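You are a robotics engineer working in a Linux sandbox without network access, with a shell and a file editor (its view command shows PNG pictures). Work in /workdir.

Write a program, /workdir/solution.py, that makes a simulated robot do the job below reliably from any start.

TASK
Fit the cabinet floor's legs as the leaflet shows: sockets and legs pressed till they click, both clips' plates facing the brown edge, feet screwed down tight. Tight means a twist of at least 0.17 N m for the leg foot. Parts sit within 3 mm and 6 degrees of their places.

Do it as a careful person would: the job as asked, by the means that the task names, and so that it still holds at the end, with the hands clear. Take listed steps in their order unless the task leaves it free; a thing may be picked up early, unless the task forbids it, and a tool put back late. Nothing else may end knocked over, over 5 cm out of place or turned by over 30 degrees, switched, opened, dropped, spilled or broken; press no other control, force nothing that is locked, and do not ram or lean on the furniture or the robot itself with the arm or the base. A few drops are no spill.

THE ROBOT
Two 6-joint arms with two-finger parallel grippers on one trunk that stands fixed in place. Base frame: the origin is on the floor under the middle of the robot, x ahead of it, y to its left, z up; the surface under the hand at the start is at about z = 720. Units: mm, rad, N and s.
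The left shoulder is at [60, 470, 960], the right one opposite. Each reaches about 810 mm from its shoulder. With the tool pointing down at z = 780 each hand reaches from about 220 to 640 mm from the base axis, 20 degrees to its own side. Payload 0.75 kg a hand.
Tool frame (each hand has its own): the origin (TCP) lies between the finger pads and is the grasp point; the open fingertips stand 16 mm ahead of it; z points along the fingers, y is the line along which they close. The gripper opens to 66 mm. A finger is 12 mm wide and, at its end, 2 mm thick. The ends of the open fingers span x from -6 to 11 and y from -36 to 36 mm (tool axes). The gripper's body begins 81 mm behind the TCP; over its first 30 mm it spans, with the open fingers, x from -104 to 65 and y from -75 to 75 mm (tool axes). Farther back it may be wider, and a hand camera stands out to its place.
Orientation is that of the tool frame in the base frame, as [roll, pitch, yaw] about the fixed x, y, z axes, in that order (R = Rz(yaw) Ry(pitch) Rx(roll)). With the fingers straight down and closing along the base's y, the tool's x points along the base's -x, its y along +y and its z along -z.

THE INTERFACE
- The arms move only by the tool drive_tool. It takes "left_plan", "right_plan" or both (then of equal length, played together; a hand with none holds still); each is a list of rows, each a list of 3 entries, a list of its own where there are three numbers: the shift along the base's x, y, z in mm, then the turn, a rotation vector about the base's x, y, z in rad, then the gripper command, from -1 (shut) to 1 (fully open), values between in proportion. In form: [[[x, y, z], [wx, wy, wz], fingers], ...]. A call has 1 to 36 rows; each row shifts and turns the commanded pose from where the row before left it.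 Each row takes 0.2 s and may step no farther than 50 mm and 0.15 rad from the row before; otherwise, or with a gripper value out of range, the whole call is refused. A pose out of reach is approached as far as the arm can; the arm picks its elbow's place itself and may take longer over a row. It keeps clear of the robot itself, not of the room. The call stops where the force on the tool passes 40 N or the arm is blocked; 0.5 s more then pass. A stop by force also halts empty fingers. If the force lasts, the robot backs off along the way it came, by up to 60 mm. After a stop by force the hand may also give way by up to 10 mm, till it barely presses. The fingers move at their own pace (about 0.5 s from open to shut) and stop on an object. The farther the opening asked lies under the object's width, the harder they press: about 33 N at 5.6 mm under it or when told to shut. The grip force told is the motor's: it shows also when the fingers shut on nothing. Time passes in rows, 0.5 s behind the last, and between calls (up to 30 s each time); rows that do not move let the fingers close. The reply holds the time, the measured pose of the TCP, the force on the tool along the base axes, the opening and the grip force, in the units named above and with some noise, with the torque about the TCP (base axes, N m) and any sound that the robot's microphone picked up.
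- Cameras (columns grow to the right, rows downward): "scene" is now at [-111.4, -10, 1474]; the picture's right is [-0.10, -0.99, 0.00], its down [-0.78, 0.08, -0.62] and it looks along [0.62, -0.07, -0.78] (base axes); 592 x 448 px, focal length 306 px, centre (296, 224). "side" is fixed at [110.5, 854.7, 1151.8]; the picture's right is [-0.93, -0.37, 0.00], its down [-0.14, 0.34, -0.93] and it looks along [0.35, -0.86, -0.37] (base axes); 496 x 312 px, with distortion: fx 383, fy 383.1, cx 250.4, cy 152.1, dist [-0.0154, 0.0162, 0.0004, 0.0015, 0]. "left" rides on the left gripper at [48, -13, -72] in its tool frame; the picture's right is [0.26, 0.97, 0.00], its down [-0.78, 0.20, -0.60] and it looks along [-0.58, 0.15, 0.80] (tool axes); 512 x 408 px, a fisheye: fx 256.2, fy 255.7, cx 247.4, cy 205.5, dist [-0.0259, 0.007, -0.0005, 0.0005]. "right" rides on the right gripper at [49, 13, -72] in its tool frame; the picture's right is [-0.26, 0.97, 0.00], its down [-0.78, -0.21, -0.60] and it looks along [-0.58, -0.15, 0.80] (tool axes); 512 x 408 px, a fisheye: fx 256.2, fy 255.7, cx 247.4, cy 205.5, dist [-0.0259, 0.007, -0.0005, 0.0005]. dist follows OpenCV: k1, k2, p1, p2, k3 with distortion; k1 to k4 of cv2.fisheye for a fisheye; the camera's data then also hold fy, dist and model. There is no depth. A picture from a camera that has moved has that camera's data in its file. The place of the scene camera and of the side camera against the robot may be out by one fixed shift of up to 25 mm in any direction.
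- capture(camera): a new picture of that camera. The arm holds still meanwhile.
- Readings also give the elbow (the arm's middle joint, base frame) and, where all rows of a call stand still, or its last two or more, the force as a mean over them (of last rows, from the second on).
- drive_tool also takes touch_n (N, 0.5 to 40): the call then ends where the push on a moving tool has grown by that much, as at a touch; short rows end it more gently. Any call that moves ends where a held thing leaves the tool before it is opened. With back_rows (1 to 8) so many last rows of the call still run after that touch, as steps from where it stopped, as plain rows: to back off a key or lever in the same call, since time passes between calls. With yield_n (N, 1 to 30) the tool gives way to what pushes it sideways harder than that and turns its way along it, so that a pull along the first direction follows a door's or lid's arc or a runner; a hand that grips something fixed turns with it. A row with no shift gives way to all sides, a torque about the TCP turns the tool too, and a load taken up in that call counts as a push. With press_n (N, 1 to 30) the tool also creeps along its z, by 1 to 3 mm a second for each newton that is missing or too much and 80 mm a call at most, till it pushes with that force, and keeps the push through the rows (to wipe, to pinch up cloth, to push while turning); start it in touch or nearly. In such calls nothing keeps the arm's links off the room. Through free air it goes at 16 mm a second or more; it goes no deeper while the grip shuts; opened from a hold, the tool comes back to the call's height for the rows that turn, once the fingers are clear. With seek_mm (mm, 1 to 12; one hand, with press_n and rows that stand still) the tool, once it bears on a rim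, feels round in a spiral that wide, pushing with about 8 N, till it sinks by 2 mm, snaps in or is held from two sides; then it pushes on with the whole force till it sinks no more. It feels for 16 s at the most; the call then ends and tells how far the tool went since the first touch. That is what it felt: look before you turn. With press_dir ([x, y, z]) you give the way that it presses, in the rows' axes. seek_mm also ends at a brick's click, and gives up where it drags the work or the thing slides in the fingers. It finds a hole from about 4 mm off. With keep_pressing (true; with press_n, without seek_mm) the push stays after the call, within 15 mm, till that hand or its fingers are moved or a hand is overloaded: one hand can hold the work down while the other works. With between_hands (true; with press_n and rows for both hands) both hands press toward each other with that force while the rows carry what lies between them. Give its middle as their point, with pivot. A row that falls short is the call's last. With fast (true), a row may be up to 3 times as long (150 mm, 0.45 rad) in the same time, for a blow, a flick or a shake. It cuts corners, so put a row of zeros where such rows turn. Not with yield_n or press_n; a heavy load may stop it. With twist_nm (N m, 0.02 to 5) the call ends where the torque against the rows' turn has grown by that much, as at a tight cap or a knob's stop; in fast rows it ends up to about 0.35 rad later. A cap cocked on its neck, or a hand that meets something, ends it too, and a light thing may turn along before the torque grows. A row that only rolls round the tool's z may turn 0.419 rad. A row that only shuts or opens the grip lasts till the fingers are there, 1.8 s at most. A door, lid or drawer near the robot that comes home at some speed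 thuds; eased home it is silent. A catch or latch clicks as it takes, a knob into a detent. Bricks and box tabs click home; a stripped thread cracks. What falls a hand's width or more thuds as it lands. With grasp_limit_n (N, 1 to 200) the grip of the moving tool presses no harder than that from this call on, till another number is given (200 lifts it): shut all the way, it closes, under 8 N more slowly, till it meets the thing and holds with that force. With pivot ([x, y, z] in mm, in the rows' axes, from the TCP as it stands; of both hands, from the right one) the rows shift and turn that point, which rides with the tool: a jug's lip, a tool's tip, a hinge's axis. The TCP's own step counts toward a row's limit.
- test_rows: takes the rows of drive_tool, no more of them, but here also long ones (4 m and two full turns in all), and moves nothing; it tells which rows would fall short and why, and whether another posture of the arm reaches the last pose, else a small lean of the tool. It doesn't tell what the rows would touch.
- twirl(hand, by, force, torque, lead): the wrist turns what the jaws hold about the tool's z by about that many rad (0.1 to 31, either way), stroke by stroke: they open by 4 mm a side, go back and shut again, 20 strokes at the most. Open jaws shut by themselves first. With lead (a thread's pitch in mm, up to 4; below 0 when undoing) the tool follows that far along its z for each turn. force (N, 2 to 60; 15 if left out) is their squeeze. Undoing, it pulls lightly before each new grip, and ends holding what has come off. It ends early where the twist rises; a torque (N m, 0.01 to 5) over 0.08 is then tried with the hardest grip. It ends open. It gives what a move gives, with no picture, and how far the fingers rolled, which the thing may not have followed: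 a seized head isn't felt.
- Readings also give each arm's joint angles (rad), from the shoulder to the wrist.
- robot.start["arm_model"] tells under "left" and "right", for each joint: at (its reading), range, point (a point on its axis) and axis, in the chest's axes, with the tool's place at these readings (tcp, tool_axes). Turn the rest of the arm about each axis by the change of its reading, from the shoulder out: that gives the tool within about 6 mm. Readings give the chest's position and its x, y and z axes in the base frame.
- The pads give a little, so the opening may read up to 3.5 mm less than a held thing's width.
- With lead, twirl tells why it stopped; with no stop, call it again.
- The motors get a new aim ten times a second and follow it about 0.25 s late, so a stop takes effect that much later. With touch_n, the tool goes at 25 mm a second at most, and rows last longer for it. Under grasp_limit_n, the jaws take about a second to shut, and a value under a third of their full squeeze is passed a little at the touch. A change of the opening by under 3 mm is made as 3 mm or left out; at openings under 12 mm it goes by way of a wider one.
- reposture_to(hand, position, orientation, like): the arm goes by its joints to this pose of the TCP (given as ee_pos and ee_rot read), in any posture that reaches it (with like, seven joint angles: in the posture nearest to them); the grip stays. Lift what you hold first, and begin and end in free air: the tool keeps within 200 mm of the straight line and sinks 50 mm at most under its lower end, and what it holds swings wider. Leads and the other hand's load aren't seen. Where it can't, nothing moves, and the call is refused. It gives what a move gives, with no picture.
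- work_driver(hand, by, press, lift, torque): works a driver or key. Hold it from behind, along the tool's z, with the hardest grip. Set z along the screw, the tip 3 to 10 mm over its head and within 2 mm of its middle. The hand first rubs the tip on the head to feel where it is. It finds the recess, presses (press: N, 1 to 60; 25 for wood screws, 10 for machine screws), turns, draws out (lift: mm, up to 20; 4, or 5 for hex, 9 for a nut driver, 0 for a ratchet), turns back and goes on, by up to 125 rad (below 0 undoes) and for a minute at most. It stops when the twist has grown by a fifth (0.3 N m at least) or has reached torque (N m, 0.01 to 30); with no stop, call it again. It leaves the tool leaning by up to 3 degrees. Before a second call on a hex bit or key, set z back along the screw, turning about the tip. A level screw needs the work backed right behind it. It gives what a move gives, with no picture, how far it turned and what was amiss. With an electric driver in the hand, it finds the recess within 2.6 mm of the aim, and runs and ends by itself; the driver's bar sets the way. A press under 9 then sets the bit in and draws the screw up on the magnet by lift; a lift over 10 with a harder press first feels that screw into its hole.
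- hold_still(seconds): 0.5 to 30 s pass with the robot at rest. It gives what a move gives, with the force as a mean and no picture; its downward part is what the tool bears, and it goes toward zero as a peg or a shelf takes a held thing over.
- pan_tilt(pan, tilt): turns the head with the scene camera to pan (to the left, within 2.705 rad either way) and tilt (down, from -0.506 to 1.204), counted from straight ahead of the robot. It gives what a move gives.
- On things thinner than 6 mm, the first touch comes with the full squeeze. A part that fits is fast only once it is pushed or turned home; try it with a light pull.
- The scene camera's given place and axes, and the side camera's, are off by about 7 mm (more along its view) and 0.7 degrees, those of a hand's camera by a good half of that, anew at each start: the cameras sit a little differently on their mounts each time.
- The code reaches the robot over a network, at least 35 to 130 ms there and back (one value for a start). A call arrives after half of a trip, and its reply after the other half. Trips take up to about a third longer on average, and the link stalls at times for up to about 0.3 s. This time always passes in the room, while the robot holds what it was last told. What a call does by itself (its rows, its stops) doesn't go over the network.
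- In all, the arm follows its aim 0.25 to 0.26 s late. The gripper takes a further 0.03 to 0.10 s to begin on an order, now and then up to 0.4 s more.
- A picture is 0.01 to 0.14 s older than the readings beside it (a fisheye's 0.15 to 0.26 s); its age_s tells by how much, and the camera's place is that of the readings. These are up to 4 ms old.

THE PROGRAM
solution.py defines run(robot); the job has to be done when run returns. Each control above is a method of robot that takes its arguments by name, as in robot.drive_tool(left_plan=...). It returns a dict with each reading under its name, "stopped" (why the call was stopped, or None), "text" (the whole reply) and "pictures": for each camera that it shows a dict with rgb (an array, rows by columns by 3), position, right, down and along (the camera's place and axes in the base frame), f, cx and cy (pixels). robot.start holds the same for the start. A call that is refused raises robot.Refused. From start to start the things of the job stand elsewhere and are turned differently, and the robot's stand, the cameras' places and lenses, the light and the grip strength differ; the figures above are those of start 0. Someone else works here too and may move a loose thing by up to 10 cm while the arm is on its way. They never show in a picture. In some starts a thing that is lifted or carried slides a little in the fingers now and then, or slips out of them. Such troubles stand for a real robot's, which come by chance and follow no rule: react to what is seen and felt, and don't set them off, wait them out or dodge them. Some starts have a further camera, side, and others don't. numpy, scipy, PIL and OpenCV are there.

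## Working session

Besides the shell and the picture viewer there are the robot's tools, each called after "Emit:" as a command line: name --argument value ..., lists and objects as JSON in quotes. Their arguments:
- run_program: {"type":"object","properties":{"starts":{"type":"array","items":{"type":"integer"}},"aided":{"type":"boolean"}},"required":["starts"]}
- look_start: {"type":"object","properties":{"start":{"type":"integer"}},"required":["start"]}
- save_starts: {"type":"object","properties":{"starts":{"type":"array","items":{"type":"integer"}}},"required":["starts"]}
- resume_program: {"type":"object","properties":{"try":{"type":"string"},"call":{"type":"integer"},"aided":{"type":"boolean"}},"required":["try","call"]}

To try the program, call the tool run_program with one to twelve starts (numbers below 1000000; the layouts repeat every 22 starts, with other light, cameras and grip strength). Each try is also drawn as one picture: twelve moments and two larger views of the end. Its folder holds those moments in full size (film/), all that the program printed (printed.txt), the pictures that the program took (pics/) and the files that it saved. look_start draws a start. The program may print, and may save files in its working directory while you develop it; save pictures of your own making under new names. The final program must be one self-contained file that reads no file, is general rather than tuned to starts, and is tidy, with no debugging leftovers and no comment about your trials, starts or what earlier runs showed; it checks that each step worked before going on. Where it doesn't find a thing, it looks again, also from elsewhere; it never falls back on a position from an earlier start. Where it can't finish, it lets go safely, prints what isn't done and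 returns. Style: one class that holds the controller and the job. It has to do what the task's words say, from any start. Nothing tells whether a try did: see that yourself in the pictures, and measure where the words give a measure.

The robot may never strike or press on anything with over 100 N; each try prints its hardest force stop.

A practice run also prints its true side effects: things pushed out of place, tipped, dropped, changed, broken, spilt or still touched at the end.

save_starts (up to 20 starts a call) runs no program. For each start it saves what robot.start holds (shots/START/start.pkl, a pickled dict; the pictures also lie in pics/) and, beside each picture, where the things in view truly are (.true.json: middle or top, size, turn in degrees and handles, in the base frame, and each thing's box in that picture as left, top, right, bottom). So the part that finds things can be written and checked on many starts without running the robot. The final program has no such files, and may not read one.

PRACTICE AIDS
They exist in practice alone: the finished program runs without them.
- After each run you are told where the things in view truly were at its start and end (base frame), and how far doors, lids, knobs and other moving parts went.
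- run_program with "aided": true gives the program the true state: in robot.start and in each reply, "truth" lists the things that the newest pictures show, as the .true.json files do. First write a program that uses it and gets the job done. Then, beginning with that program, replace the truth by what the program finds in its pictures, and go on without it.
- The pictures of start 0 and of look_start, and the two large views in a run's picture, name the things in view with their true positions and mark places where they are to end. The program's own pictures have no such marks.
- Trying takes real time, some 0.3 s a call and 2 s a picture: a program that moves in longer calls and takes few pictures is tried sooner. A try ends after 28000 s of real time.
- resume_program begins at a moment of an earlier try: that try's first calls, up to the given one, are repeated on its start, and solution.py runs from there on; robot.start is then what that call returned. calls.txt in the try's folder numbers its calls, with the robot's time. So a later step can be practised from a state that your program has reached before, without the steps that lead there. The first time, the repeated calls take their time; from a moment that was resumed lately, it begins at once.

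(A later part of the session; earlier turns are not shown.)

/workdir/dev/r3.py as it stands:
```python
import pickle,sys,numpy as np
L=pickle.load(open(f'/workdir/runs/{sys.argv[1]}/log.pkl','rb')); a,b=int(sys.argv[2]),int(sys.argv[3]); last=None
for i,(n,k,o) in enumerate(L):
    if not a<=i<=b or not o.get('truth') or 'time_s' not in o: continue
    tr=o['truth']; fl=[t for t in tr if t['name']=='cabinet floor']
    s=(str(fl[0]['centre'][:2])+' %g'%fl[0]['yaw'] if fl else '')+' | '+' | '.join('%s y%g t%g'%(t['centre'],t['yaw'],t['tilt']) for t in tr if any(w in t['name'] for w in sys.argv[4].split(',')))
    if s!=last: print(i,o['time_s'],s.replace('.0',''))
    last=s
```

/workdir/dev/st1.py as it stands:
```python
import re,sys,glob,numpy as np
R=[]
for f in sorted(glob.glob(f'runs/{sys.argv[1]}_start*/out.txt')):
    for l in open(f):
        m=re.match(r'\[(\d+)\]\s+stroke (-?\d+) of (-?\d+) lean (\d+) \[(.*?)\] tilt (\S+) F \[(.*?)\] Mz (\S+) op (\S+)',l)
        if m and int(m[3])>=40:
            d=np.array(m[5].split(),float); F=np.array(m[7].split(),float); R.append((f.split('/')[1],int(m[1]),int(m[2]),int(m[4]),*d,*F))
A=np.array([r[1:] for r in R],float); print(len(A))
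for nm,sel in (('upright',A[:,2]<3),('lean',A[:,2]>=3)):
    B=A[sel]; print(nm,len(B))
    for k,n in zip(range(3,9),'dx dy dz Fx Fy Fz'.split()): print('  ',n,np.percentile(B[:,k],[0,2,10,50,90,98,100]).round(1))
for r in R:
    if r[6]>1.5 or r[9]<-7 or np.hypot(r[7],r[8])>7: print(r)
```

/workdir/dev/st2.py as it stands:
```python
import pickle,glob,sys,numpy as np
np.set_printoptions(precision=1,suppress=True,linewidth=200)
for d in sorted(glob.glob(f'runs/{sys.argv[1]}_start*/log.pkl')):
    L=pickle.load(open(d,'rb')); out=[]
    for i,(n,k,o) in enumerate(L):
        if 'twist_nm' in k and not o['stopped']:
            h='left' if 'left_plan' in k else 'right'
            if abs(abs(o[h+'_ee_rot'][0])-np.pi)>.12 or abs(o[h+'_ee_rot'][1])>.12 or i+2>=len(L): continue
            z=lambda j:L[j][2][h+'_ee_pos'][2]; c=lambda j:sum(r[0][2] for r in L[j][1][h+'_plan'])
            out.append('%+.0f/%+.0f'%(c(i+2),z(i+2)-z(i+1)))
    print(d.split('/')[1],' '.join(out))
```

Emit:
run_program --starts '[49,50,52,53,54,56,57,58,60,61,64,65]' --aided true

```text
start 49: the program ran to its end; ended at 2454 s after 950 calls; force stops 0; side effects: none; picture: runs/027_start49/film.png
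truly, at the start (base frame, mm): toe-kick clip middle [540.0, 416.0, 739.0], turned -179.0 degrees; toe-kick clip middle [701.0, -186.0, 727.0], turned -109.0 degrees; leg socket middle [329.0, 438.0, 737.0], turned 77.0 degrees; cabinet leg middle [365.0, 128.0, 748.0], turned -91.0 degrees; leg foot middle [473.0, 331.0, 747.0], turned 18.0 degrees; leg socket middle [359.0, -181.0, 749.0], turned 87.0 degrees; cabinet leg middle [365.0, -321.0, 748.0], turned -177.0 degrees; leg foot middle [425.0, -397.0, 735.0], turned -18.0 degrees; leg socket middle [666.0, 399.0, 743.0], turned 4.0 degrees; cabinet leg middle [596.0, 581.0, 736.0], turned 110.0 degrees; leg foot middle [680.0, 492.0, 735.0], turned 46.0 degrees; leg socket middle [471.0, -165.0, 749.0], turned 124.0 degrees; cabinet leg middle [365.0, -246.0, 748.0], turned -175.0 degrees; leg foot middle [688.0, -298.0, 737.0], turned 91.0 degrees; cabinet floor middle [510.0, 90.0, 741.0], turned -90.0 degrees; cabinet legs kit board middle [510.0, 90.0, 734.0], turned -90.0 degrees
truly, at the end (base frame, mm): toe-kick clip middle [434.0, -51.0, 782.0], turned -91.0 degrees; toe-kick clip middle [433.0, 230.0, 783.0], turned -89.0 degrees; leg socket middle [575.0, 230.0, 757.0], turned -90.0 degrees; cabinet leg middle [440.0, 231.0, 794.0], turned -136.0 degrees; leg foot middle [575.0, 232.0, 832.0], turned -147.0 degrees; leg socket middle [440.0, -51.0, 757.0], turned 90.0 degrees; cabinet leg middle [576.0, -49.0, 793.0], turned -154.0 degrees; leg foot middle [576.0, -49.0, 831.0], turned -106.0 degrees; leg socket middle [439.0, 230.0, 758.0], turned -90.0 degrees; cabinet leg middle [575.0, 231.0, 793.0], turned -144.0 degrees; leg foot middle [440.0, 232.0, 832.0], turned -102.0 degrees;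 leg socket middle [576.0, -49.0, 757.0], turned 90.0 degrees; cabinet leg middle [440.0, -51.0, 793.0], turned -89.0 degrees; leg foot middle [440.0, -51.0, 831.0], turned 1.0 degrees
Setback: the fingers are not round the foot.
Setback: the fingers are not round the foot.
All parts are fitted.

start 50: the program ran to its end; ended at 2613 s after 1041 calls; force stops 1, the hardest at 43 N; side effects: none; picture: runs/027_start50/film.png
truly, at the start (base frame, mm): toe-kick clip middle [468.0, 286.0, 739.0], turned 176.0 degrees; toe-kick clip middle [344.0, -63.0, 735.0], turned -149.0 degrees; leg socket middle [325.0, 363.0, 737.0], turned 99.0 degrees; cabinet leg middle [480.0, 441.0, 748.0], turned -143.0 degrees; leg foot middle [372.0, 468.0, 747.0], turned -159.0 degrees; leg socket middle [431.0, -315.0, 749.0], turned -59.0 degrees; cabinet leg middle [328.0, -366.0, 742.0], turned 180.0 degrees; leg foot middle [508.0, -222.0, 747.0], turned 130.0 degrees; leg socket middle [583.0, 381.0, 749.0], turned 101.0 degrees; cabinet leg middle [662.0, 503.0, 743.0], turned 90.0 degrees; leg foot middle [513.0, 525.0, 735.0], turned 90.0 degrees; leg socket middle [394.0, -444.0, 737.0], turned -163.0 degrees; cabinet leg middle [457.0, -464.0, 736.0], turned 80.0 degrees; leg foot middle [616.0, -440.0, 735.0], turned -78.0 degrees; cabinet floor middle [510.0, 40.0, 741.0], turned -90.0 degrees; cabinet legs kit board middle [510.0, 40.0, 734.0], turned -90.0 degrees
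truly, at the end (base frame, mm): toe-kick clip middle [420.0, -101.0, 782.0], turned -91.0 degrees; toe-kick clip middle [433.0, 181.0, 783.0], turned -91.0 degrees; leg socket middle [438.0, 179.0, 758.0], turned -92.0 degrees; cabinet leg middle [426.0, -101.0, 793.0], turned -159.0 degrees; leg foot middle [441.0, 183.0, 832.0], turned -116.0 degrees; leg socket middle [562.0, -108.0, 757.0], turned -92.0 degrees; cabinet leg middle [439.0, 181.0, 794.0], turned -169.0 degrees; leg foot middle [562.0, -107.0, 831.0], turned 38.0 degrees; leg socket middle [574.0, 173.0, 757.0], turned 88.0 degrees; cabinet leg middle [574.0, 173.0, 793.0], turned 84.0 degrees; leg foot middle [574.0, 173.0, 831.0], turned -32.0 degrees; leg socket middle [426.0, -102.0, 757.0], turned -92.0 degrees; cabinet leg middle [562.0, -108.0, 793.0], turned 70.0 degrees; leg foot middle [426.0, -100.0, 831.0], turned 60.0 degrees
Setback: the right hand does not get to its mark.
All parts are fitted.

start 52: the program ran to its end; ended at 2557 s after 981 calls; force stops 0; side effects: none; picture: runs/027_start52/film.png
truly, at the start (base frame, mm): toe-kick clip middle [442.0, 213.0, 739.0], turned -163.0 degrees; toe-kick clip middle [459.0, -407.0, 739.0], turned 113.0 degrees; leg socket middle [327.0, 376.0, 749.0], turned 173.0 degrees; cabinet leg middle [637.0, 325.0, 736.0], turned -91.0 degrees; leg foot middle [406.0, 330.0, 748.0], turned -177.0 degrees; leg socket middle [323.0, -521.0, 738.0], turned -76.0 degrees; cabinet leg middle [305.0, -307.0, 748.0], turned -165.0 degrees; leg foot middle [586.0, -553.0, 735.0], turned 88.0 degrees; leg socket middle [363.0, 245.0, 749.0], turned 143.0 degrees; cabinet leg middle [582.0, 430.0, 736.0], turned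 -156.0 degrees; leg foot middle [545.0, 281.0, 747.0], turned -75.0 degrees; leg socket middle [533.0, -322.0, 751.0], turned -170.0 degrees; cabinet leg middle [566.0, -490.0, 748.0], turned -145.0 degrees; leg foot middle [695.0, -328.0, 735.0], turned -109.0 degrees; cabinet floor middle [460.0, -60.0, 741.0], turned -90.0 degrees; cabinet legs kit board middle [460.0, -60.0, 734.0], turned -90.0 degrees
truly, at the end (base frame, mm): toe-kick clip middle [382.0, 84.0, 782.0], turned -91.0 degrees; toe-kick clip middle [377.0, -197.0, 782.0], turned -91.0 degrees; leg socket middle [524.0, 82.0, 757.0], turned 89.0 degrees; cabinet leg middle [388.0, 84.0, 793.0], turned 76.0 degrees; leg foot middle [524.0, 84.0, 831.0], turned 47.0 degrees; leg socket middle [385.0, -197.0, 757.0], turned -91.0 degrees; cabinet leg middle [385.0, -197.0, 793.0], turned -176.0 degrees; leg foot middle [521.0, -198.0, 831.0], turned -152.0 degrees; leg socket middle [388.0, 84.0, 757.0], turned -91.0 degrees; cabinet leg middle [521.0, -198.0, 793.0], turned 152.0 degrees; leg foot middle [384.0, -196.0, 831.0], turned 62.0 degrees; leg socket middle [521.0, -198.0, 757.0], turned -91.0 degrees; cabinet leg middle [524.0, 83.0, 793.0], turned 154.0 degrees; leg foot middle [388.0, 85.0, 832.0], turned -63.0 degrees
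All parts are fitted.

start 53: the program ran to its end; ended at 2129 s after 817 calls; force stops 0; side effects: none; picture: runs/027_start53/film.png
truly, at the start (base frame, mm): toe-kick clip middle [356.0, 298.0, 739.0], turned -27.0 degrees; toe-kick clip middle [540.0, -318.0, 739.0], turned 100.0 degrees; leg socket middle [356.0, 409.0, 737.0], turned 3.0 degrees; cabinet leg middle [427.0, 421.0, 736.0], turned -52.0 degrees; leg foot middle [485.0, 277.0, 747.0], turned 82.0 degrees; leg socket middle [347.0, -340.0, 742.0], turned 134.0 degrees; cabinet leg middle [481.0, -355.0, 748.0], turned 15.0 degrees; leg foot middle [643.0, -454.0, 747.0], turned 128.0 degrees; leg socket middle [582.0, 293.0, 749.0], turned 89.0 degrees; cabinet leg middle [514.0, 198.0, 748.0], turned -39.0 degrees; leg foot middle [600.0, 395.0, 735.0], turned -150.0 degrees; leg socket middle [530.0, -534.0, 737.0], turned 14.0 degrees; cabinet leg middle [662.0, -320.0, 748.0], turned 12.0 degrees; leg foot middle [377.0, -538.0, 735.0], turned -156.0 degrees; cabinet floor middle [510.0, -60.0, 741.0], turned -90.0 degrees; cabinet legs kit board middle [510.0, -60.0, 734.0], turned -90.0 degrees
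truly, at the end (base frame, mm): toe-kick clip middle [446.0, 80.0, 782.0], turned -89.0 degrees; toe-kick clip middle [441.0, -199.0, 782.0], turned -89.0 degrees; leg socket middle [451.0, 80.0, 757.0], turned -91.0 degrees; cabinet leg middle [447.0, -200.0, 793.0], turned 108.0 degrees; leg foot middle [587.0, 78.0, 831.0], turned -155.0 degrees; leg socket middle [447.0, -200.0, 757.0], turned -91.0 degrees; cabinet leg middle [583.0, -202.0, 793.0], turned -104.0 degrees; leg foot middle [583.0, -202.0, 831.0], turned -39.0 degrees; leg socket middle [587.0, 78.0, 757.0], turned 89.0 degrees; cabinet leg middle [452.0, 80.0, 793.0], turned 88.0 degrees; leg foot middle [452.0, 80.0, 831.0], turned 62.0 degrees; leg socket middle [583.0, -202.0, 757.0], turned 89.0 degrees; cabinet leg middle [587.0, 78.0, 793.0], turned 180.0 degrees; leg foot middle [447.0, -199.0, 831.0], turned -21.0 degrees
All parts are fitted.

start 54: the program ran to its end; ended at 2256 s after 872 calls; force stops 0; side effects: none; picture: runs/027_start54/film.png
truly, at the start (base frame, mm): toe-kick clip middle [514.0, 284.0, 739.0], turned -119.0 degrees; toe-kick clip middle [448.0, -282.0, 739.0], turned 170.0 degrees; leg socket middle [340.0, 202.0, 743.0], turned -15.0 degrees; cabinet leg middle [391.0, 600.0, 736.0], turned 71.0 degrees; leg foot middle [429.0, 519.0, 735.0], turned 123.0 degrees; leg socket middle [562.0, -406.0, 742.0], turned -35.0 degrees; cabinet leg middle [642.0, -184.0, 748.0], turned 169.0 degrees; leg foot middle [455.0, -358.0, 748.0], turned -69.0 degrees; leg socket middle [429.0, 394.0, 749.0], turned -135.0 degrees; cabinet leg middle [702.0, 377.0, 736.0], turned 11.0 degrees; leg foot middle [634.0, 502.0, 737.0], turned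 158.0 degrees; leg socket middle [331.0, -247.0, 737.0], turned 77.0 degrees; cabinet leg middle [665.0, -282.0, 748.0], turned -12.0 degrees; leg foot middle [361.0, -432.0, 735.0], turned -67.0 degrees; cabinet floor middle [510.0, 40.0, 741.0], turned -90.0 degrees; cabinet legs kit board middle [510.0, 40.0, 734.0], turned -90.0 degrees
truly, at the end (base frame, mm): toe-kick clip middle [435.0, 182.0, 782.0], turned -91.0 degrees; toe-kick clip middle [438.0, -98.0, 782.0], turned -90.0 degrees; leg socket middle [577.0, 183.0, 757.0], turned 91.0 degrees; cabinet leg middle [444.0, -98.0, 793.0], turned -146.0 degrees; leg foot middle [577.0, 184.0, 831.0], turned -61.0 degrees; leg socket middle [580.0, -97.0, 757.0], turned 91.0 degrees; cabinet leg middle [580.0, -96.0, 793.0], turned -171.0 degrees; leg foot middle [444.0, -98.0, 831.0], turned -49.0 degrees; leg socket middle [442.0, 182.0, 757.0], turned 91.0 degrees; cabinet leg middle [442.0, 183.0, 793.0], turned 0.0 degrees; leg foot middle [443.0, 183.0, 832.0], turned 172.0 degrees; leg socket middle [444.0, -98.0, 757.0], turned -89.0 degrees; cabinet leg middle [577.0, 184.0, 793.0], turned 105.0 degrees; leg foot middle [580.0, -96.0, 831.0], turned -149.0 degrees
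All parts are fitted.

start 56: the program ran to its end; ended at 2227 s after 856 calls; force stops 0; side effects: none; picture: runs/027_start56/film.png
truly, at the start (base frame, mm): toe-kick clip middle [378.0, 249.0, 739.0], turned -108.0 degrees; toe-kick clip middle [385.0, -299.0, 739.0], turned 11.0 degrees; leg socket middle [694.0, 241.0, 738.0], turned 37.0 degrees; cabinet leg middle [518.0, 227.0, 748.0], turned -132.0 degrees; leg foot middle [336.0, 144.0, 735.0], turned -24.0 degrees; leg socket middle [533.0, -496.0, 737.0], turned -87.0 degrees; cabinet leg middle [638.0, -475.0, 742.0], turned -90.0 degrees; leg foot middle [378.0, -428.0, 747.0], turned -7.0 degrees; leg socket middle [387.0, 333.0, 749.0], turned 152.0 degrees; cabinet leg middle [630.0, 373.0, 748.0], turned -136.0 degrees; leg foot middle [500.0, 462.0, 735.0], turned 46.0 degrees; leg socket middle [603.0, -318.0, 749.0], turned 71.0 degrees; cabinet leg middle [419.0, -504.0, 736.0], turned 145.0 degrees; leg foot middle [652.0, -393.0, 747.0], turned -98.0 degrees; cabinet floor middle [510.0, -10.0, 741.0], turned -90.0 degrees; cabinet legs kit board middle [510.0, -10.0, 734.0], turned -90.0 degrees
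truly, at the end (base frame, mm): toe-kick clip middle [431.0, 131.0, 782.0], turned -90.0 degrees; toe-kick clip middle [437.0, -148.0, 783.0], turned -90.0 degrees; leg socket middle [437.0, 131.0, 757.0], turned 91.0 degrees; cabinet leg middle [573.0, 134.0, 793.0], turned -167.0 degrees; leg foot middle [574.0, 135.0, 831.0], turned 66.0 degrees; leg socket middle [444.0, -149.0, 758.0], turned 91.0 degrees; cabinet leg middle [580.0, -146.0, 793.0], turned -83.0 degrees; leg foot middle [443.0, -148.0, 832.0], turned 11.0 degrees; leg socket middle [573.0, 134.0, 757.0], turned -89.0 degrees; cabinet leg middle [438.0, 132.0, 793.0], turned -107.0 degrees; leg foot middle [439.0, 133.0, 832.0], turned -118.0 degrees; leg socket middle [580.0, -147.0, 757.0], turned 91.0 degrees; cabinet leg middle [444.0, -149.0, 794.0], turned -81.0 degrees; leg foot middle [580.0, -146.0, 831.0], turned 115.0 degrees
All parts are fitted.

start 57: the program ran to its end; ended at 2031 s after 788 calls; force stops 0; side effects: none; picture: runs/027_start57/film.png
truly, at the start (base frame, mm): toe-kick clip middle [282.0, 250.0, 734.0], turned 76.0 degrees; toe-kick clip middle [640.0, -183.0, 734.0], turned 19.0 degrees; leg socket middle [640.0, 367.0, 738.0], turned 61.0 degrees; cabinet leg middle [595.0, 439.0, 748.0], turned 76.0 degrees; leg foot middle [280.0, 382.0, 737.0], turned -109.0 degrees; leg socket middle [298.0, -324.0, 743.0], turned 24.0 degrees; cabinet leg middle [600.0, -389.0, 736.0], turned -152.0 degrees; leg foot middle [428.0, -271.0, 747.0], turned 57.0 degrees; leg socket middle [448.0, 431.0, 749.0], turned -100.0 degrees; cabinet leg middle [398.0, 574.0, 736.0], turned 46.0 degrees; leg foot middle [610.0, 568.0, 735.0], turned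 -93.0 degrees; leg socket middle [297.0, -226.0, 743.0], turned -16.0 degrees; cabinet leg middle [442.0, -170.0, 748.0], turned -91.0 degrees; leg foot middle [570.0, -207.0, 747.0], turned 70.0 degrees; cabinet floor middle [460.0, 90.0, 741.0], turned -90.0 degrees; cabinet legs kit board middle [460.0, 90.0, 734.0], turned -90.0 degrees
truly, at the end (base frame, mm): toe-kick clip middle [387.0, -51.0, 781.0], turned -85.0 degrees; toe-kick clip middle [384.0, 232.0, 784.0], turned -87.0 degrees; leg socket middle [389.0, 231.0, 759.0], turned 91.0 degrees; cabinet leg middle [390.0, 233.0, 795.0], turned -133.0 degrees; leg foot middle [392.0, 235.0, 833.0], turned -36.0 degrees; leg socket middle [529.0, -47.0, 757.0], turned -89.0 degrees; cabinet leg middle [529.0, -47.0, 793.0], turned -179.0 degrees; leg foot middle [529.0, -47.0, 831.0], turned 104.0 degrees; leg socket middle [524.0, 233.0, 757.0], turned -89.0 degrees; cabinet leg middle [524.0, 233.0, 793.0], turned -163.0 degrees; leg foot middle [524.0, 234.0, 831.0], turned 43.0 degrees; leg socket middle [393.0, -51.0, 756.0], turned -89.0 degrees; cabinet leg middle [393.0, -51.0, 793.0], turned -74.0 degrees; leg foot middle [393.0, -51.0, 831.0], turned -154.0 degrees
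Not done: clip

start 58: the program ran to its end; ended at 2758 s after 1033 calls; force stops 0; side effects: none; picture: runs/027_start58/film.png
truly, at the start (base frame, mm): toe-kick clip middle [299.0, 359.0, 740.0], turned -46.0 degrees; toe-kick clip middle [453.0, -209.0, 739.0], turned -136.0 degrees; leg socket middle [375.0, 295.0, 751.0], turned -90.0 degrees; cabinet leg middle [519.0, 539.0, 736.0], turned 47.0 degrees; leg foot middle [690.0, 344.0, 735.0], turned -93.0 degrees; leg socket middle [304.0, -247.0, 743.0], turned 14.0 degrees; cabinet leg middle [537.0, -296.0, 748.0], turned 99.0 degrees; leg foot middle [408.0, -366.0, 748.0], turned 0.0 degrees; leg socket middle [308.0, 508.0, 737.0], turned 16.0 degrees; cabinet leg middle [402.0, 408.0, 748.0], turned -178.0 degrees; leg foot middle [407.0, 513.0, 735.0], turned -175.0 degrees; leg socket middle [440.0, -287.0, 749.0], turned -82.0 degrees; cabinet leg middle [533.0, -439.0, 736.0], turned -22.0 degrees; leg foot middle [333.0, -432.0, 735.0], turned -63.0 degrees; cabinet floor middle [460.0, 40.0, 741.0], turned -90.0 degrees; cabinet legs kit board middle [460.0, 40.0, 734.0], turned -90.0 degrees
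truly, at the end (base frame, mm): toe-kick clip middle [384.0, 181.0, 783.0], turned -91.0 degrees; toe-kick clip middle [382.0, -102.0, 782.0], turned -92.0 degrees; leg socket middle [526.0, 178.0, 757.0], turned -90.0 degrees; cabinet leg middle [526.0, 178.0, 793.0], turned 89.0 degrees; leg foot middle [392.0, 184.0, 833.0], turned 122.0 degrees; leg socket middle [525.0, -102.0, 757.0], turned -90.0 degrees; cabinet leg middle [525.0, -102.0, 793.0], turned -105.0 degrees; leg foot middle [388.0, -103.0, 832.0], turned -131.0 degrees; leg socket middle [390.0, 179.0, 758.0], turned 90.0 degrees; cabinet leg middle [391.0, 181.0, 794.0], turned 60.0 degrees; leg foot middle [526.0, 177.0, 831.0], turned -160.0 degrees; leg socket middle [389.0, -102.0, 757.0], turned -90.0 degrees; cabinet leg middle [388.0, -102.0, 794.0], turned -66.0 degrees; leg foot middle [525.0, -102.0, 831.0], turned 72.0 degrees
Setback: the foot slipped out of the fingers.
All parts are fitted.

start 60: the program ran to its end; ended at 2325 s after 900 calls; force stops 0; side effects: none; picture: runs/027_start60/film.png
truly, at the start (base frame, mm): toe-kick clip middle [553.0, 330.0, 739.0], turned -134.0 degrees; toe-kick clip middle [339.0, -145.0, 735.0], turned -170.0 degrees; leg socket middle [425.0, 295.0, 751.0], turned -90.0 degrees; cabinet leg middle [356.0, 415.0, 748.0], turned -172.0 degrees; leg foot middle [420.0, 493.0, 735.0], turned 66.0 degrees; leg socket middle [506.0, -204.0, 749.0], turned 16.0 degrees; cabinet leg middle [494.0, -274.0, 748.0], turned 17.0 degrees; leg foot middle [337.0, -323.0, 735.0], turned 104.0 degrees; leg socket middle [682.0, 404.0, 742.0], turned 69.0 degrees; cabinet leg middle [589.0, 503.0, 736.0], turned 169.0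 degrees; leg foot middle [657.0, 499.0, 735.0], turned 62.0 degrees; leg socket middle [697.0, -278.0, 737.0], turned 133.0 degrees; cabinet leg middle [362.0, -254.0, 748.0], turned 135.0 degrees; leg foot middle [632.0, -383.0, 747.0], turned 28.0 degrees; cabinet floor middle [510.0, 40.0, 741.0], turned -90.0 degrees; cabinet legs kit board middle [510.0, 40.0, 734.0], turned -90.0 degrees
truly, at the end (base frame, mm): toe-kick clip middle [434.0, -99.0, 782.0], turned -93.0 degrees; toe-kick clip middle [442.0, 180.0, 782.0], turned -90.0 degrees; leg socket middle [583.0, 178.0, 757.0], turned 89.0 degrees; cabinet leg middle [583.0, 178.0, 793.0], turned 125.0 degrees; leg foot middle [448.0, 179.0, 831.0], turned -176.0 degrees; leg socket middle [577.0, -102.0, 757.0], turned -91.0 degrees; cabinet leg middle [441.0, -99.0, 793.0], turned -76.0 degrees; leg foot middle [441.0, -99.0, 832.0], turned 104.0 degrees; leg socket middle [447.0, 180.0, 757.0], turned 89.0 degrees; cabinet leg middle [448.0, 180.0, 793.0], turned 51.0 degrees; leg foot middle [583.0, 178.0, 831.0], turned 173.0 degrees; leg socket middle [441.0, -99.0, 757.0], turned 89.0 degrees; cabinet leg middle [577.0, -102.0, 793.0], turned 180.0 degrees; leg foot middle [577.0, -101.0, 831.0], turned -78.0 degrees
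Setback: the leg slipped out of the fingers.
Setback: the foot slipped out of the fingers.
All parts are fitted.

start 61: the program ran to its end; ended at 2215 s after 872 calls; force stops 0; side effects: none; picture: runs/027_start61/film.png
truly, at the start (base frame, mm): toe-kick clip middle [485.0, 275.0, 739.0], turned 28.0 degrees; toe-kick clip middle [532.0, -541.0, 727.0], turned 46.0 degrees; leg socket middle [358.0, 277.0, 749.0], turned 117.0 degrees; cabinet leg middle [438.0, 413.0, 742.0], turned 90.0 degrees; leg foot middle [689.0, 277.0, 735.0], turned 113.0 degrees; leg socket middle [381.0, -542.0, 737.0], turned 68.0 degrees; cabinet leg middle [346.0, -255.0, 748.0], turned -178.0 degrees; leg foot middle [355.0, -328.0, 747.0], turned -84.0 degrees; leg socket middle [595.0, 195.0, 751.0], turned -90.0 degrees; cabinet leg middle [386.0, 403.0, 743.0], turned 90.0 degrees; leg foot middle [609.0, 300.0, 747.0], turned 54.0 degrees; leg socket middle [525.0, -399.0, 749.0], turned 121.0 degrees; cabinet leg middle [646.0, -375.0, 748.0], turned 86.0 degrees; leg foot middle [649.0, -449.0, 747.0], turned 109.0 degrees; cabinet floor middle [510.0, -60.0, 741.0], turned -90.0 degrees; cabinet legs kit board middle [510.0, -60.0, 734.0], turned -90.0 degrees
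truly, at the end (base frame, mm): toe-kick clip middle [434.0, 82.0, 782.0], turned -88.0 degrees; toe-kick clip middle [434.0, -199.0, 782.0], turned -94.0 degrees; leg socket middle [440.0, 81.0, 757.0], turned 90.0 degrees; cabinet leg middle [576.0, 82.0, 793.0], turned 120.0 degrees; leg foot middle [441.0, 83.0, 832.0], turned -18.0 degrees; leg socket middle [441.0, -199.0, 757.0], turned 90.0 degrees; cabinet leg middle [577.0, -199.0, 793.0], turned -105.0 degrees; leg foot middle [441.0, -197.0, 832.0], turned 6.0 degrees; leg socket middle [576.0, 82.0, 757.0], turned -90.0 degrees; cabinet leg middle [441.0, -198.0, 793.0], turned -40.0 degrees; leg foot middle [576.0, 82.0, 831.0], turned -111.0 degrees; leg socket middle [577.0, -199.0, 757.0], turned 90.0 degrees; cabinet leg middle [441.0, 82.0, 793.0], turned -145.0 degrees; leg foot middle [577.0, -199.0, 831.0], turned -31.0 degrees
Setback: the fingers are not round the foot.
All parts are fitted.

start 64: the program ran to its end; ended at 2360 s after 903 calls; force stops 0; side effects: none; picture: runs/027_start64/film.png
truly, at the start (base frame, mm): toe-kick clip middle [496.0, 269.0, 739.0], turned 10.0 degrees; toe-kick clip middle [493.0, -286.0, 739.0], turned 120.0 degrees; leg socket middle [335.0, 270.0, 738.0], turned 97.0 degrees; cabinet leg middle [403.0, 351.0, 748.0], turned -176.0 degrees; leg foot middle [451.0, 478.0, 747.0], turned -4.0 degrees; leg socket middle [425.0, -215.0, 751.0], turned -90.0 degrees; cabinet leg middle [350.0, 7.0, 748.0], turned 177.0 degrees; leg foot middle [468.0, -384.0, 747.0], turned -26.0 degrees; leg socket middle [542.0, 377.0, 749.0], turned -120.0 degrees; cabinet leg middle [655.0, 440.0, 748.0], turned 76.0 degrees; leg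 foot middle [535.0, 535.0, 735.0], turned -53.0 degrees; leg socket middle [629.0, -259.0, 750.0], turned -59.0 degrees; cabinet leg middle [494.0, -191.0, 748.0], turned 26.0 degrees; leg foot middle [657.0, -476.0, 735.0], turned -113.0 degrees; cabinet floor middle [510.0, 40.0, 741.0], turned -90.0 degrees; cabinet legs kit board middle [510.0, 40.0, 734.0], turned -90.0 degrees
truly, at the end (base frame, mm): toe-kick clip middle [432.0, 182.0, 783.0], turned -89.0 degrees; toe-kick clip middle [439.0, -100.0, 781.0], turned -91.0 degrees; leg socket middle [439.0, 181.0, 758.0], turned -89.0 degrees; cabinet leg middle [445.0, -100.0, 793.0], turned -89.0 degrees; leg foot middle [445.0, -100.0, 831.0], turned 55.0 degrees; leg socket middle [445.0, -100.0, 756.0], turned -89.0 degrees; cabinet leg middle [581.0, -96.0, 793.0], turned -74.0 degrees; leg foot middle [581.0, -96.0, 831.0], turned -108.0 degrees; leg socket middle [575.0, 184.0, 757.0], turned -89.0 degrees; cabinet leg middle [575.0, 184.0, 793.0], turned 117.0 degrees; leg foot middle [576.0, 184.0, 831.0], turned -106.0 degrees; leg socket middle [581.0, -96.0, 757.0], turned -89.0 degrees; cabinet leg middle [440.0, 183.0, 794.0], turned 94.0 degrees; leg foot middle [440.0, 184.0, 832.0], turned -96.0 degrees
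Setback: the leg slipped out of the fingers.
Setback: the fingers are not round the foot.
All parts are fitted.

start 65: the program ran to its end; ended at 2424 s after 922 calls; force stops 0; side effects: none; picture: runs/027_start65/film.png
truly, at the start (base frame, mm): toe-kick clip middle [486.0, 337.0, 739.0], turned -160.0 degrees; toe-kick clip middle [570.0, -302.0, 739.0], turned -115.0 degrees; leg socket middle [382.0, 293.0, 738.0], turned 116.0 degrees; cabinet leg middle [594.0, 537.0, 736.0], turned 35.0 degrees; leg foot middle [723.0, 503.0, 735.0], turned -72.0 degrees; leg socket middle [399.0, -320.0, 743.0], turned -153.0 degrees; cabinet leg middle [700.0, -280.0, 748.0], turned -95.0 degrees; leg foot middle [518.0, -379.0, 747.0], turned -123.0 degrees; leg socket middle [639.0, 394.0, 749.0], turned -43.0 degrees; cabinet leg middle [648.0, 506.0, 736.0], turned 172.0 degrees; leg foot middle [495.0, 476.0, 747.0], turned -134.0 degrees; leg socket middle [605.0, -210.0, 749.0], turned 114.0 degrees; cabinet leg middle [748.0, -460.0, 736.0], turned 119.0 degrees; leg foot middle [638.0, -422.0, 737.0], turned 124.0 degrees; cabinet floor middle [560.0, 40.0, 741.0], turned -90.0 degrees; cabinet legs kit board middle [560.0, 40.0, 734.0], turned -90.0 degrees
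truly, at the end (base frame, mm): toe-kick clip middle [482.0, 180.0, 783.0], turned -88.0 degrees; toe-kick clip middle [483.0, -100.0, 782.0], turned -91.0 degrees; leg socket middle [624.0, 180.0, 757.0], turned -90.0 degrees; cabinet leg middle [626.0, -100.0, 793.0], turned -141.0 degrees; leg foot middle [488.0, 182.0, 832.0], turned 138.0 degrees; leg socket middle [626.0, -101.0, 757.0], turned 90.0 degrees; cabinet leg middle [488.0, 181.0, 794.0], turned 51.0 degrees; leg foot middle [626.0, -100.0, 832.0], turned 136.0 degrees; leg socket middle [488.0, 179.0, 758.0], turned -90.0 degrees; cabinet leg middle [490.0, -100.0, 793.0], turned -106.0 degrees; leg foot middle [624.0, 180.0, 831.0], turned 121.0 degrees; leg socket middle [490.0, -101.0, 757.0], turned -90.0 degrees; cabinet leg middle [624.0, 180.0, 793.0], turned 1.0 degrees; leg foot middle [490.0, -99.0, 832.0], turned 91.0 degrees
All parts are fitted.
```

```bash
cd /workdir; python3 dev/st1.py 027 | head -15; python3 dev/st2.py 027; grep -n "!!\|SETBACK\|settle" runs/027_start*/out.txt | grep -v "it sank" | cut -c1-200
```

```text
486
upright 247
   dx [-4.4 -3.3 -1.5  0.   1.6  2.6  4. ]
   dy [-4.2 -2.1 -1.   0.2  2.   3.5  4.2]
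   dz [-2.7 -2.2 -1.8 -1.1  0.   0.1  0.4]
   Fx [-4.9 -3.3 -1.8  0.1  2.3  4.   5.5]
   Fy [-4.5 -3.  -2.  -0.3  1.4  2.8  3.8]
   Fz [-6.7 -4.4 -3.4  0.6  5.9  9.  11.2]
lean 239
   dx [-2.5 -1.7 -1.1 -0.1  0.9  1.5  2.7]
   dy [-2.6 -1.8 -1.1  0.   0.8  1.5  2.3]
   dz [-2.4 -2.2 -1.9 -0.8  0.1  0.5  0.8]
   Fx [-8.9 -7.7 -6.4 -4.5 -1.9  0.5  0.9]
   Fy [-7.2 -6.3 -5.4 -1.6  2.4  4.1  5. ]
   Fz [-5.5 -4.3 -3.1 -0.1  1.3  4.7  8.5]
027_start49 +1/-5 +5/+12 +0/+2 +0/-4 +1/+9 +0/-9 +8/-0 +0/+3 +1/+1 +1/-0 +4/+0 -1/+0 +0/+4 -0/+0 +9/+1 -0/-0 -0/-1 -0/-1 -0/-0 -0/+2 -0/+1 +1/+3 +0/+0
027_start50 -0/-2 -0/+4 -0/+2 -0/+4 -0/-1 +0/+9 +8/+0 +0/+3 +0/-3 +0/-1 -0/-0 -0/-1 +0/-1 -0/+0 +7/+0 -0/-2
027_start52 +2/+5 -2/-1 -0/-3 +0/+9 -0/-1 -0/+6 +8/-1 -0/-4 +0/+1 +0/-1 +0/-2 -0/+0 -0/+0 -0/+3 +6/-0 -0/+2 -0/-2 +0/+1 -0/+6 -0/-2 +3/+6 -0/-0 +8/-1 -0/+2
027_start53 +0/-1 +0/+0 +0/+1 -0/+0 +0/-1 -0/-2 +7/+0 -0/+1 +0/+1 +0/-1 -0/-1 +0/-2 +2/+7 -0/+3 +8/+1 +0/+1
027_start54 -0/-2 +0/+7 -0/+2 +0/-2 +4/+2 +2/+2 +8/+0 -0/+3 +0/-0 -0/-2 +0/+1 -0/+5 -0/+1 -0/+2 -0/+0
027_start56 +0/-3 +0/+3 +0/+1 +1/+1 +0/+1 +1/+3 +8/+2 +0/+5 -0/-0 -0/+4 +1/+6 -0/+3 -0/-2 -0/-2 +8/+0 -0/-0
027_start57 +0/-4 +1/+7 -0/-2 -0/-0 -0/+2 +1/+9 +8/-2 -0/-7 -0/-2 -0/-2 -0/+0 +0/+5 +0/-0 +0/+6 +8/+1 -0/+4 -0/-0 -0/-1 -0/-0 -0/+3 -0/+2 -0/+2 +6/+0 -0/+3
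027_start58 -0/+1 -0/-0 -0/+3 +0/+0 -0/+1 +1/+5 +6/-1 -0/+4 +0/-1 +0/-2 +1/+5 +0/-2 +1/+3 +1/+2 +0/+0 +0/+0 +0/+0 +0/+0 +0/+0 +0/+1 +0/+0 +7/-0 +0/+1
027_start60 +0/+1 +0/+1 +0/+2 -0/+5 +0/-0 -0/-6 +8/+2 +0/+9 +0/+0 -0/+1 -0/-2 -0/+4 -0/+6 -0/+5 +7/-0 -0/+0
027_start61 -0/+0 -0/+0 -0/-0 -0/-1 -0/+0 +1/+2 +7/+1 +0/+2 -0/-5 +3/+13 -0/-5 +0/+2 +1/+7 -0/-6 +0/+0
027_start64 -0/-1 -0/+4 +1/-1 -0/+8 -1/-8 -0/+1 +0/-0
027_start65 -0/-4 +0/+0 -0/+10 -0/-6 +1/+8 -0/-0 +9/+0 +0/+3 -0/-0 -0/+2 -0/-3 -0/+1 -0/+1 -0/+0 +7/+0 -0/-0
runs/027_start49/out.txt:170:[296]   settle 4.9 in 1 dF [-2.5  0.8 12.8]
runs/027_start49/out.txt:234:[400]   settle 1.0 in 3 dF [11.  4. -2.]
runs/027_start49/out.txt:332:[598]   settle 2.8 in 3 dF [11.1  2.4 -3.3]
runs/027_start49/out.txt:357:[634] SETBACK the fingers are not round the foot
runs/027_start49/out.txt:377:[677] SETBACK the fingers are not round the foot
runs/027_start50/out.txt:186:[295]   !! right stopped in row 5 (right hand): the force on the tool passed its limit at 43 N (the readings are from after the stop); the commanded pose is now the measur
runs/027_start50/out.txt:263:[424]   settle 3.0 in 3 dF [ 6.2  7.6 -1.3]
runs/027_start50/out.txt:293:[477]   settle 2.5 in 4 dF [ 2.6  0.3 -2.1]
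runs/027_start50/out.txt:322:[521]   settle 0.6 in 2 dF [6.6 9.4 0.8]
runs/027_start50/out.txt:408:[689] SETBACK the right hand does not get to its mark
runs/027_start52/out.txt:28:[108]   settle 2.6 in 4 dF [-2.5 -0.4 -1.8]
runs/027_start52/out.txt:205:[365]   settle 2.6 in 4 dF [ 1.7 -4.  -3.9]
runs/027_start52/out.txt:230:[396]   settle 4.0 in 3 dF [ 0.8 -3.1 -3. ]
runs/027_start52/out.txt:234:[406]   settle 2.6 in 3 dF [ 8.  -8.5  3. ]
runs/027_start52/out.txt:389:[711]   settle 3.5 in 1 dF [-5.6  4.3 11.9]
runs/027_start52/out.txt:453:[845]   settle 3.7 in 3 dF [ 4.2  4.8 -3.4]
runs/027_start52/out.txt:459:[858]   settle 1.2 in 3 dF [  6.9 -10.3  -2.1]
runs/027_start53/out.txt:150:[291]   settle 3.4 in 4 dF [ 0.9 -3.4 -2.4]
runs/027_start53/out.txt:179:[323]   settle 4.4 in 3 dF [ 5.8 -2.2 -0.9]
runs/027_start53/out.txt:204:[365]   settle 3.3 in 4 dF [-2.2  0.9 -0.2]
runs/027_start54/out.txt:127:[241]   settle 4.0 in 3 dF [ 6.8 -8.9 -1.4]
runs/027_start54/out.txt:154:[278]   settle 1.2 in 3 dF [10.2  1.2 -4. ]
runs/027_start54/out.txt:159:[286]   settle 2.8 in 3 dF [-2.9 -3.7 -0.2]
runs/027_start56/out.txt:170:[313]   settle 6.4 in 4 dF [-0.8 -4.   2.5]
runs/027_start57/out.txt:75:[161]   settle 2.9 in 4 dF [ 5.7 -1.3 -2.6]
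runs/027_start58/out.txt:77:[180]   settle 2.8 in 4 dF [-0.9  0.6 -2.9]
runs/027_start58/out.txt:151:[278]   settle 1.7 in 3 dF [-10.4  -3.2   3.4]
runs/027_start58/out.txt:374:[505]   settle 2.7 in 4 dF [-1.4  0.9 -2.3]
runs/027_start58/out.txt:566:[874] SETBACK the foot slipped out of the fingers
runs/027_start60/out.txt:13:[90]   settle 3.3 in 3 dF [ 0.8  2.  -4.6]
runs/027_start60/out.txt:109:[238] SETBACK the leg slipped out of the fingers
runs/027_start60/out.txt:161:[308]   settle 0.7 in 2 dF [-4.3  1.2 11.7]
runs/027_start60/out.txt:183:[332]   settle 4.0 in 2 dF [-7.9 -0.7 10.9]
runs/027_start60/out.txt:229:[407]   settle 1.5 in 3 dF [  4.9 -10.9  -1.9]
runs/027_start60/out.txt:306:[546]   settle 2.3 in 1 dF [-0.6 -1.1 11.4]
runs/027_start60/out.txt:358:[641] SETBACK the foot slipped out of the fingers
runs/027_start61/out.txt:441:[745] SETBACK the fingers are not round the foot
runs/027_start64/out.txt:6:[74]   settle 2.5 in 4 dF [ 6.6  1.4 -3.2]
runs/027_start64/out.txt:128:[242]   settle 2.2 in 3 dF [ 5.7 -7.2 -0.6]
runs/027_start64/out.txt:179:[331]   settle 3.2 in 4 dF [ 6.3 -3.2 -2.4]
runs/027_start64/out.txt:180:[333] SETBACK the leg slipped out of the fingers
runs/027_start64/out.txt:341:[628] SETBACK the fingers are not round the foot
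runs/027_start64/out.txt:418:[787]   settle 3.3 in 3 dF [-0.8 -2.8  0.2]
runs/027_start65/out.txt:101:[209]   settle 3.3 in 3 dF [ 4.  -3.3 -2.3]
runs/027_start65/out.txt:169:[308]   settle 4.6 in 3 dF [ 1.2  1.  -2.8]
runs/027_start65/out.txt:173:[320]   settle 4.6 in 4 dF [ 2.3  2.  10.3]
```

```bash
cd /workdir; grep -n "== foot 0" runs/027_start57/out.txt; awk '/== foot 0/{f=1} f' runs/027_start57/out.txt | grep -v "  floor" | cut -c1-200; python3 dev/r3.py 027_start57 640 790 socket | cut -c1-200
```

```text
399:[695] == foot 0  real 2818 
402:[701] == foot 0  real 2830 held
410:[709] == foot 0  real 2860 held
[695] == foot 0  real 2818 
[695]   next 0.3s left cost 2.4 foot(-176 293 -13 t54 h163 q2.0 k0.0) lean 60hi op 66 -> goal [-68. 140.  81.] tilt 0 tool head -134 lean 60
[701]   pick True score 0.72 [ 0.59  0.45 -1.38 -0.13  4.44 -1.83] 48.3
[701] == foot 0  real 2830 held
[701]   insert head -134 lean 60 strain 0.0
[704]   hold 0.67 [-0.11  0.18 -1.23  0.15 -0.34  0.26]
[707]   home 3 [0.16 0.11 0.59] 0.3 el 103
[708]   sink 7 [ 1.36 -2.3  -2.14] F [-1.3  0.9  3.5]
[709]   sink 3 [ 1.37 -1.99 -3.82] F [-3.1  0.5  4.3]
[709]   inserted 3.8
[709] == foot 0  real 2860 held
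[714]   foot height 10.1 score 0.76 shift [ 1.13 -0.49  0.35]
[715]   home 1 [-0.21 -0.21  0.12] 0.6 el 104
[717]   stroke 180 of 180 lean 0 [-0.99  0.21 -1.68] tilt 0.4 F [-1.1  0.1  2.5] Mz 0.03 op 48.1 
[720]   foot height 9.5 score 0.74 shift [-0.68  0.89 -0.01]
[722]   stroke 179 of 180 lean 0 [ 1.52  1.21 -1.22] tilt 0.6 F [ 1.4 -0.4  0.7] Mz 0.05 op 48.1 
[725]   foot height 7.8 score 0.76 shift [0.56 1.15 0.44]
[727]   home 2 [-0.18 -0.63 -0.29] 0.2 el 104
[729]   stroke 179 of 180 lean 0 [-0.31  0.9  -0.8 ] tilt 0.0 F [ 3.1 -1.9  0.4] Mz 0.07 op 48.1 
[732]   foot height 6.3 score 0.73 shift [-0.74  1.27 -0.07]
[736]   home 4 [0.43 0.06 0.01] 0.4 el 104
[738]   stroke 178 of 180 lean 0 [-0.54  1.48 -0.37] tilt 0.5 F [ 0.1  0.1 -4. ] Mz 0.03 op 48.1 
[741]   foot height 4.6 score 0.75 shift [-0.    1.13  0.37]
[744]   home 3 [-0.17 -0.57  0.84] 0.5 el 105
[746]   stroke 179 of 180 lean 0 [ 1.61  0.55 -0.75] tilt 0.8 F [ 2.  -0.8 -1.4] Mz 0.07 op 48.3 
[749]   foot height 3.6 score 0.73 shift [ 0.77 -0.77  0.23]
[751]   home 2 [ 0.05 -0.32  0.68] 0.1 el 105
[753]   stroke 178 of 180 lean 0 [ 1.62  2.07 -0.46] tilt 0.6 F [ 2.3 -0.3 -0.5] Mz 0.09 op 48.2 
[756]   foot height 1.2 score 0.72 shift [0.47 1.07 0.05]
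[759]   home 3 [ 0.47 -0.43  1.1 ] 0.3 el 104
[762]   stroke 177 of 180 lean 0 [ 2.85  0.32 -0.13] tilt 1.1 F [ 0.4 -0.2 -3.3] Mz 0.32 op 48.3 
[765]   foot height 0.1 score 0.73 shift [ 0.79 -0.82  0.45]
[769]   home 4 [-0.15 -0.09  0.31] 0.3 el 104
[771]   stroke 4 of 180 lean 0 [-0.11 -0.02  0.  ] tilt 0.1 F [-0.1 -1.2  2.5] Mz -0.22 op 48.6 STOP
[774]   foot height -0.3 score 0.72 shift [-0.31  0.26 -0.15]
[776]   stroke 3 of 180 lean 0 [-0.09 -0.06 -0.  ] tilt 0.1 F [ 1.2 -0.7  0.1] Mz -0.22 op 48.1 STOP
[779]   foot height -0.3 score 0.71 shift [-0.09 -0.43 -0.01]
[781] == square 1 real 3277
[784]   clip 1.7 [392.39 -47.33 781.77] [([387.0, -51.0, 781.0], -85.0), ([454.0, 91.0, 741.0], -89.0)]
[784] == square 0 real 3286
[787]   clip None [386.77 233.83 780.4 ] [([384.0, 232.0, 784.0], -87.0), ([454.0, 91.0, 741.0], -89.0)]
640 1573.7 [457, 89] -90 | [394, 230, 756] y90 t0 | [530, -50, 757] y-90 t0 | [530, 230, 757] y-90 t1 | [394, -51, 757] y-90 t0
642 1582.2 [456, 90] -90 | [393, 230, 756] y90 t0 | [530, -49, 757] y-90 t0 | [529, 231, 757] y-90 t1 | [394, -51, 757] y-90 t0
651 1613.4 [455, 91] -89 | [390, 230, 756] y91 t0 | [530, -48, 757] y-89 t0 | [527, 232, 757] y-89 t1 | [394, -51, 757] y-89 t0
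658 1634.1 [455, 91] -89 | [390, 230, 756] y91 t0 | [530, -48, 757] y-89 t0 | [526, 232, 757] y-89 t1 | [394, -51, 757] y-89 t0
659 1641.5 [455, 91] -89 | [390, 230, 756] y91 t0 | [530, -48, 757] y-89 t0 | [527, 232, 757] y-89 t1 | [394, -51, 757] y-89 t0
665 1658.8 [455, 91] -89 | [390, 230, 756] y91 t0 | [530, -48, 757] y-89 t0 | [526, 232, 757] y-89 t1 | [394, -51, 757] y-89 t0
689 1735.6 [455, 91] -89 | [390, 230, 756] y91 t0 | [530, -48, 757] y-89 t0 | [525, 232, 757] y-89 t1 | [394, -51, 757] y-89 t0
709 1775.5 [455, 91] -89 | [390, 230, 757] y91 t0 | [530, -48, 757] y-89 t0 | [526, 232, 757] y-89 t1 | [394, -51, 757] y-89 t0
710 1777.4 [455, 91] -89 | [390, 230, 757] y91 t1 | [530, -48, 757] y-89 t0 | [526, 232, 757] y-89 t1 | [394, -51, 757] y-89 t0
716 1793.5 [455, 91] -89 | [390, 230, 757] y91 t0 | [530, -48, 757] y-89 t0 | [526, 232, 757] y-89 t1 | [394, -51, 756] y-89 t0
721 1811.2 [455, 91] -89 | [390, 230, 757] y91 t1 | [530, -48, 757] y-89 t0 | [526, 232, 757] y-89 t1 | [394, -51, 756] y-89 t0
729 1842.8 [455, 91] -89 | [389, 230, 757] y91 t2 | [530, -48, 757] y-89 t0 | [525, 232, 757] y-89 t1 | [394, -51, 756] y-89 t0
738 1874.2 [454, 91] -89 | [389, 231, 758] y91 t3 | [530, -47, 757] y-89 t0 | [524, 233, 757] y-89 t1 | [394, -51, 756] y-89 t0
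753 1926.4 [454, 91] -89 | [388, 231, 758] y91 t4 | [529, -47, 757] y-89 t0 | [524, 233, 757] y-89 t1 | [394, -51, 756] y-89 t0
760 1947.1 [454, 91] -89 | [388, 231, 758] y91 t3 | [529, -47, 757] y-89 t0 | [524, 233, 757] y-89 t1 | [394, -51, 756] y-89 t0
761 1954.9 [454, 91] -89 | [388, 231, 758] y91 t4 | [529, -47, 757] y-89 t0 | [524, 233, 757] y-89 t1 | [394, -51, 756] y-89 t0
762 1962.3 [454, 91] -89 | [389, 231, 759] y91 t5 | [529, -47, 757] y-89 t0 | [524, 233, 757] y-89 t1 | [393, -51, 756] y-89 t0
763 1963.9 [454, 91] -89 | [389, 231, 759] y91 t4 | [529, -47, 757] y-89 t0 | [524, 233, 757] y-89 t1 | [393, -51, 756] y-89 t0
782 2002.8  | [389, 231, 759] y91 t4 | [529, -47, 757] y-89 t0 | [524, 233, 757] y-89 t1 | [393, -51, 756] y-89 t0
783 2010.4 [454, 91] -89 | [389, 231, 759] y91 t4 | [529, -47, 757] y-89 t0 | [524, 233, 757] y-89 t1 | [393, -51, 756] y-89 t0
785 2018.1  | [389, 231, 759] y91 t4 | [529, -47, 757] y-89 t0 | [524, 233, 757] y-89 t1 | [393, -51, 756] y-89 t0
786 2024.5 [454, 91] -89 | [389, 231, 759] y91 t4 | [529, -47, 757] y-89 t0 | [524, 233, 757] y-89 t1 | [393, -51, 756] y-89 t0
788 2031.2  | [389, 231, 759] y91 t4 | [529, -47, 757] y-89 t0 | [524, 233, 757] y-89 t1 | [393, -51, 756] y-89 t0
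```

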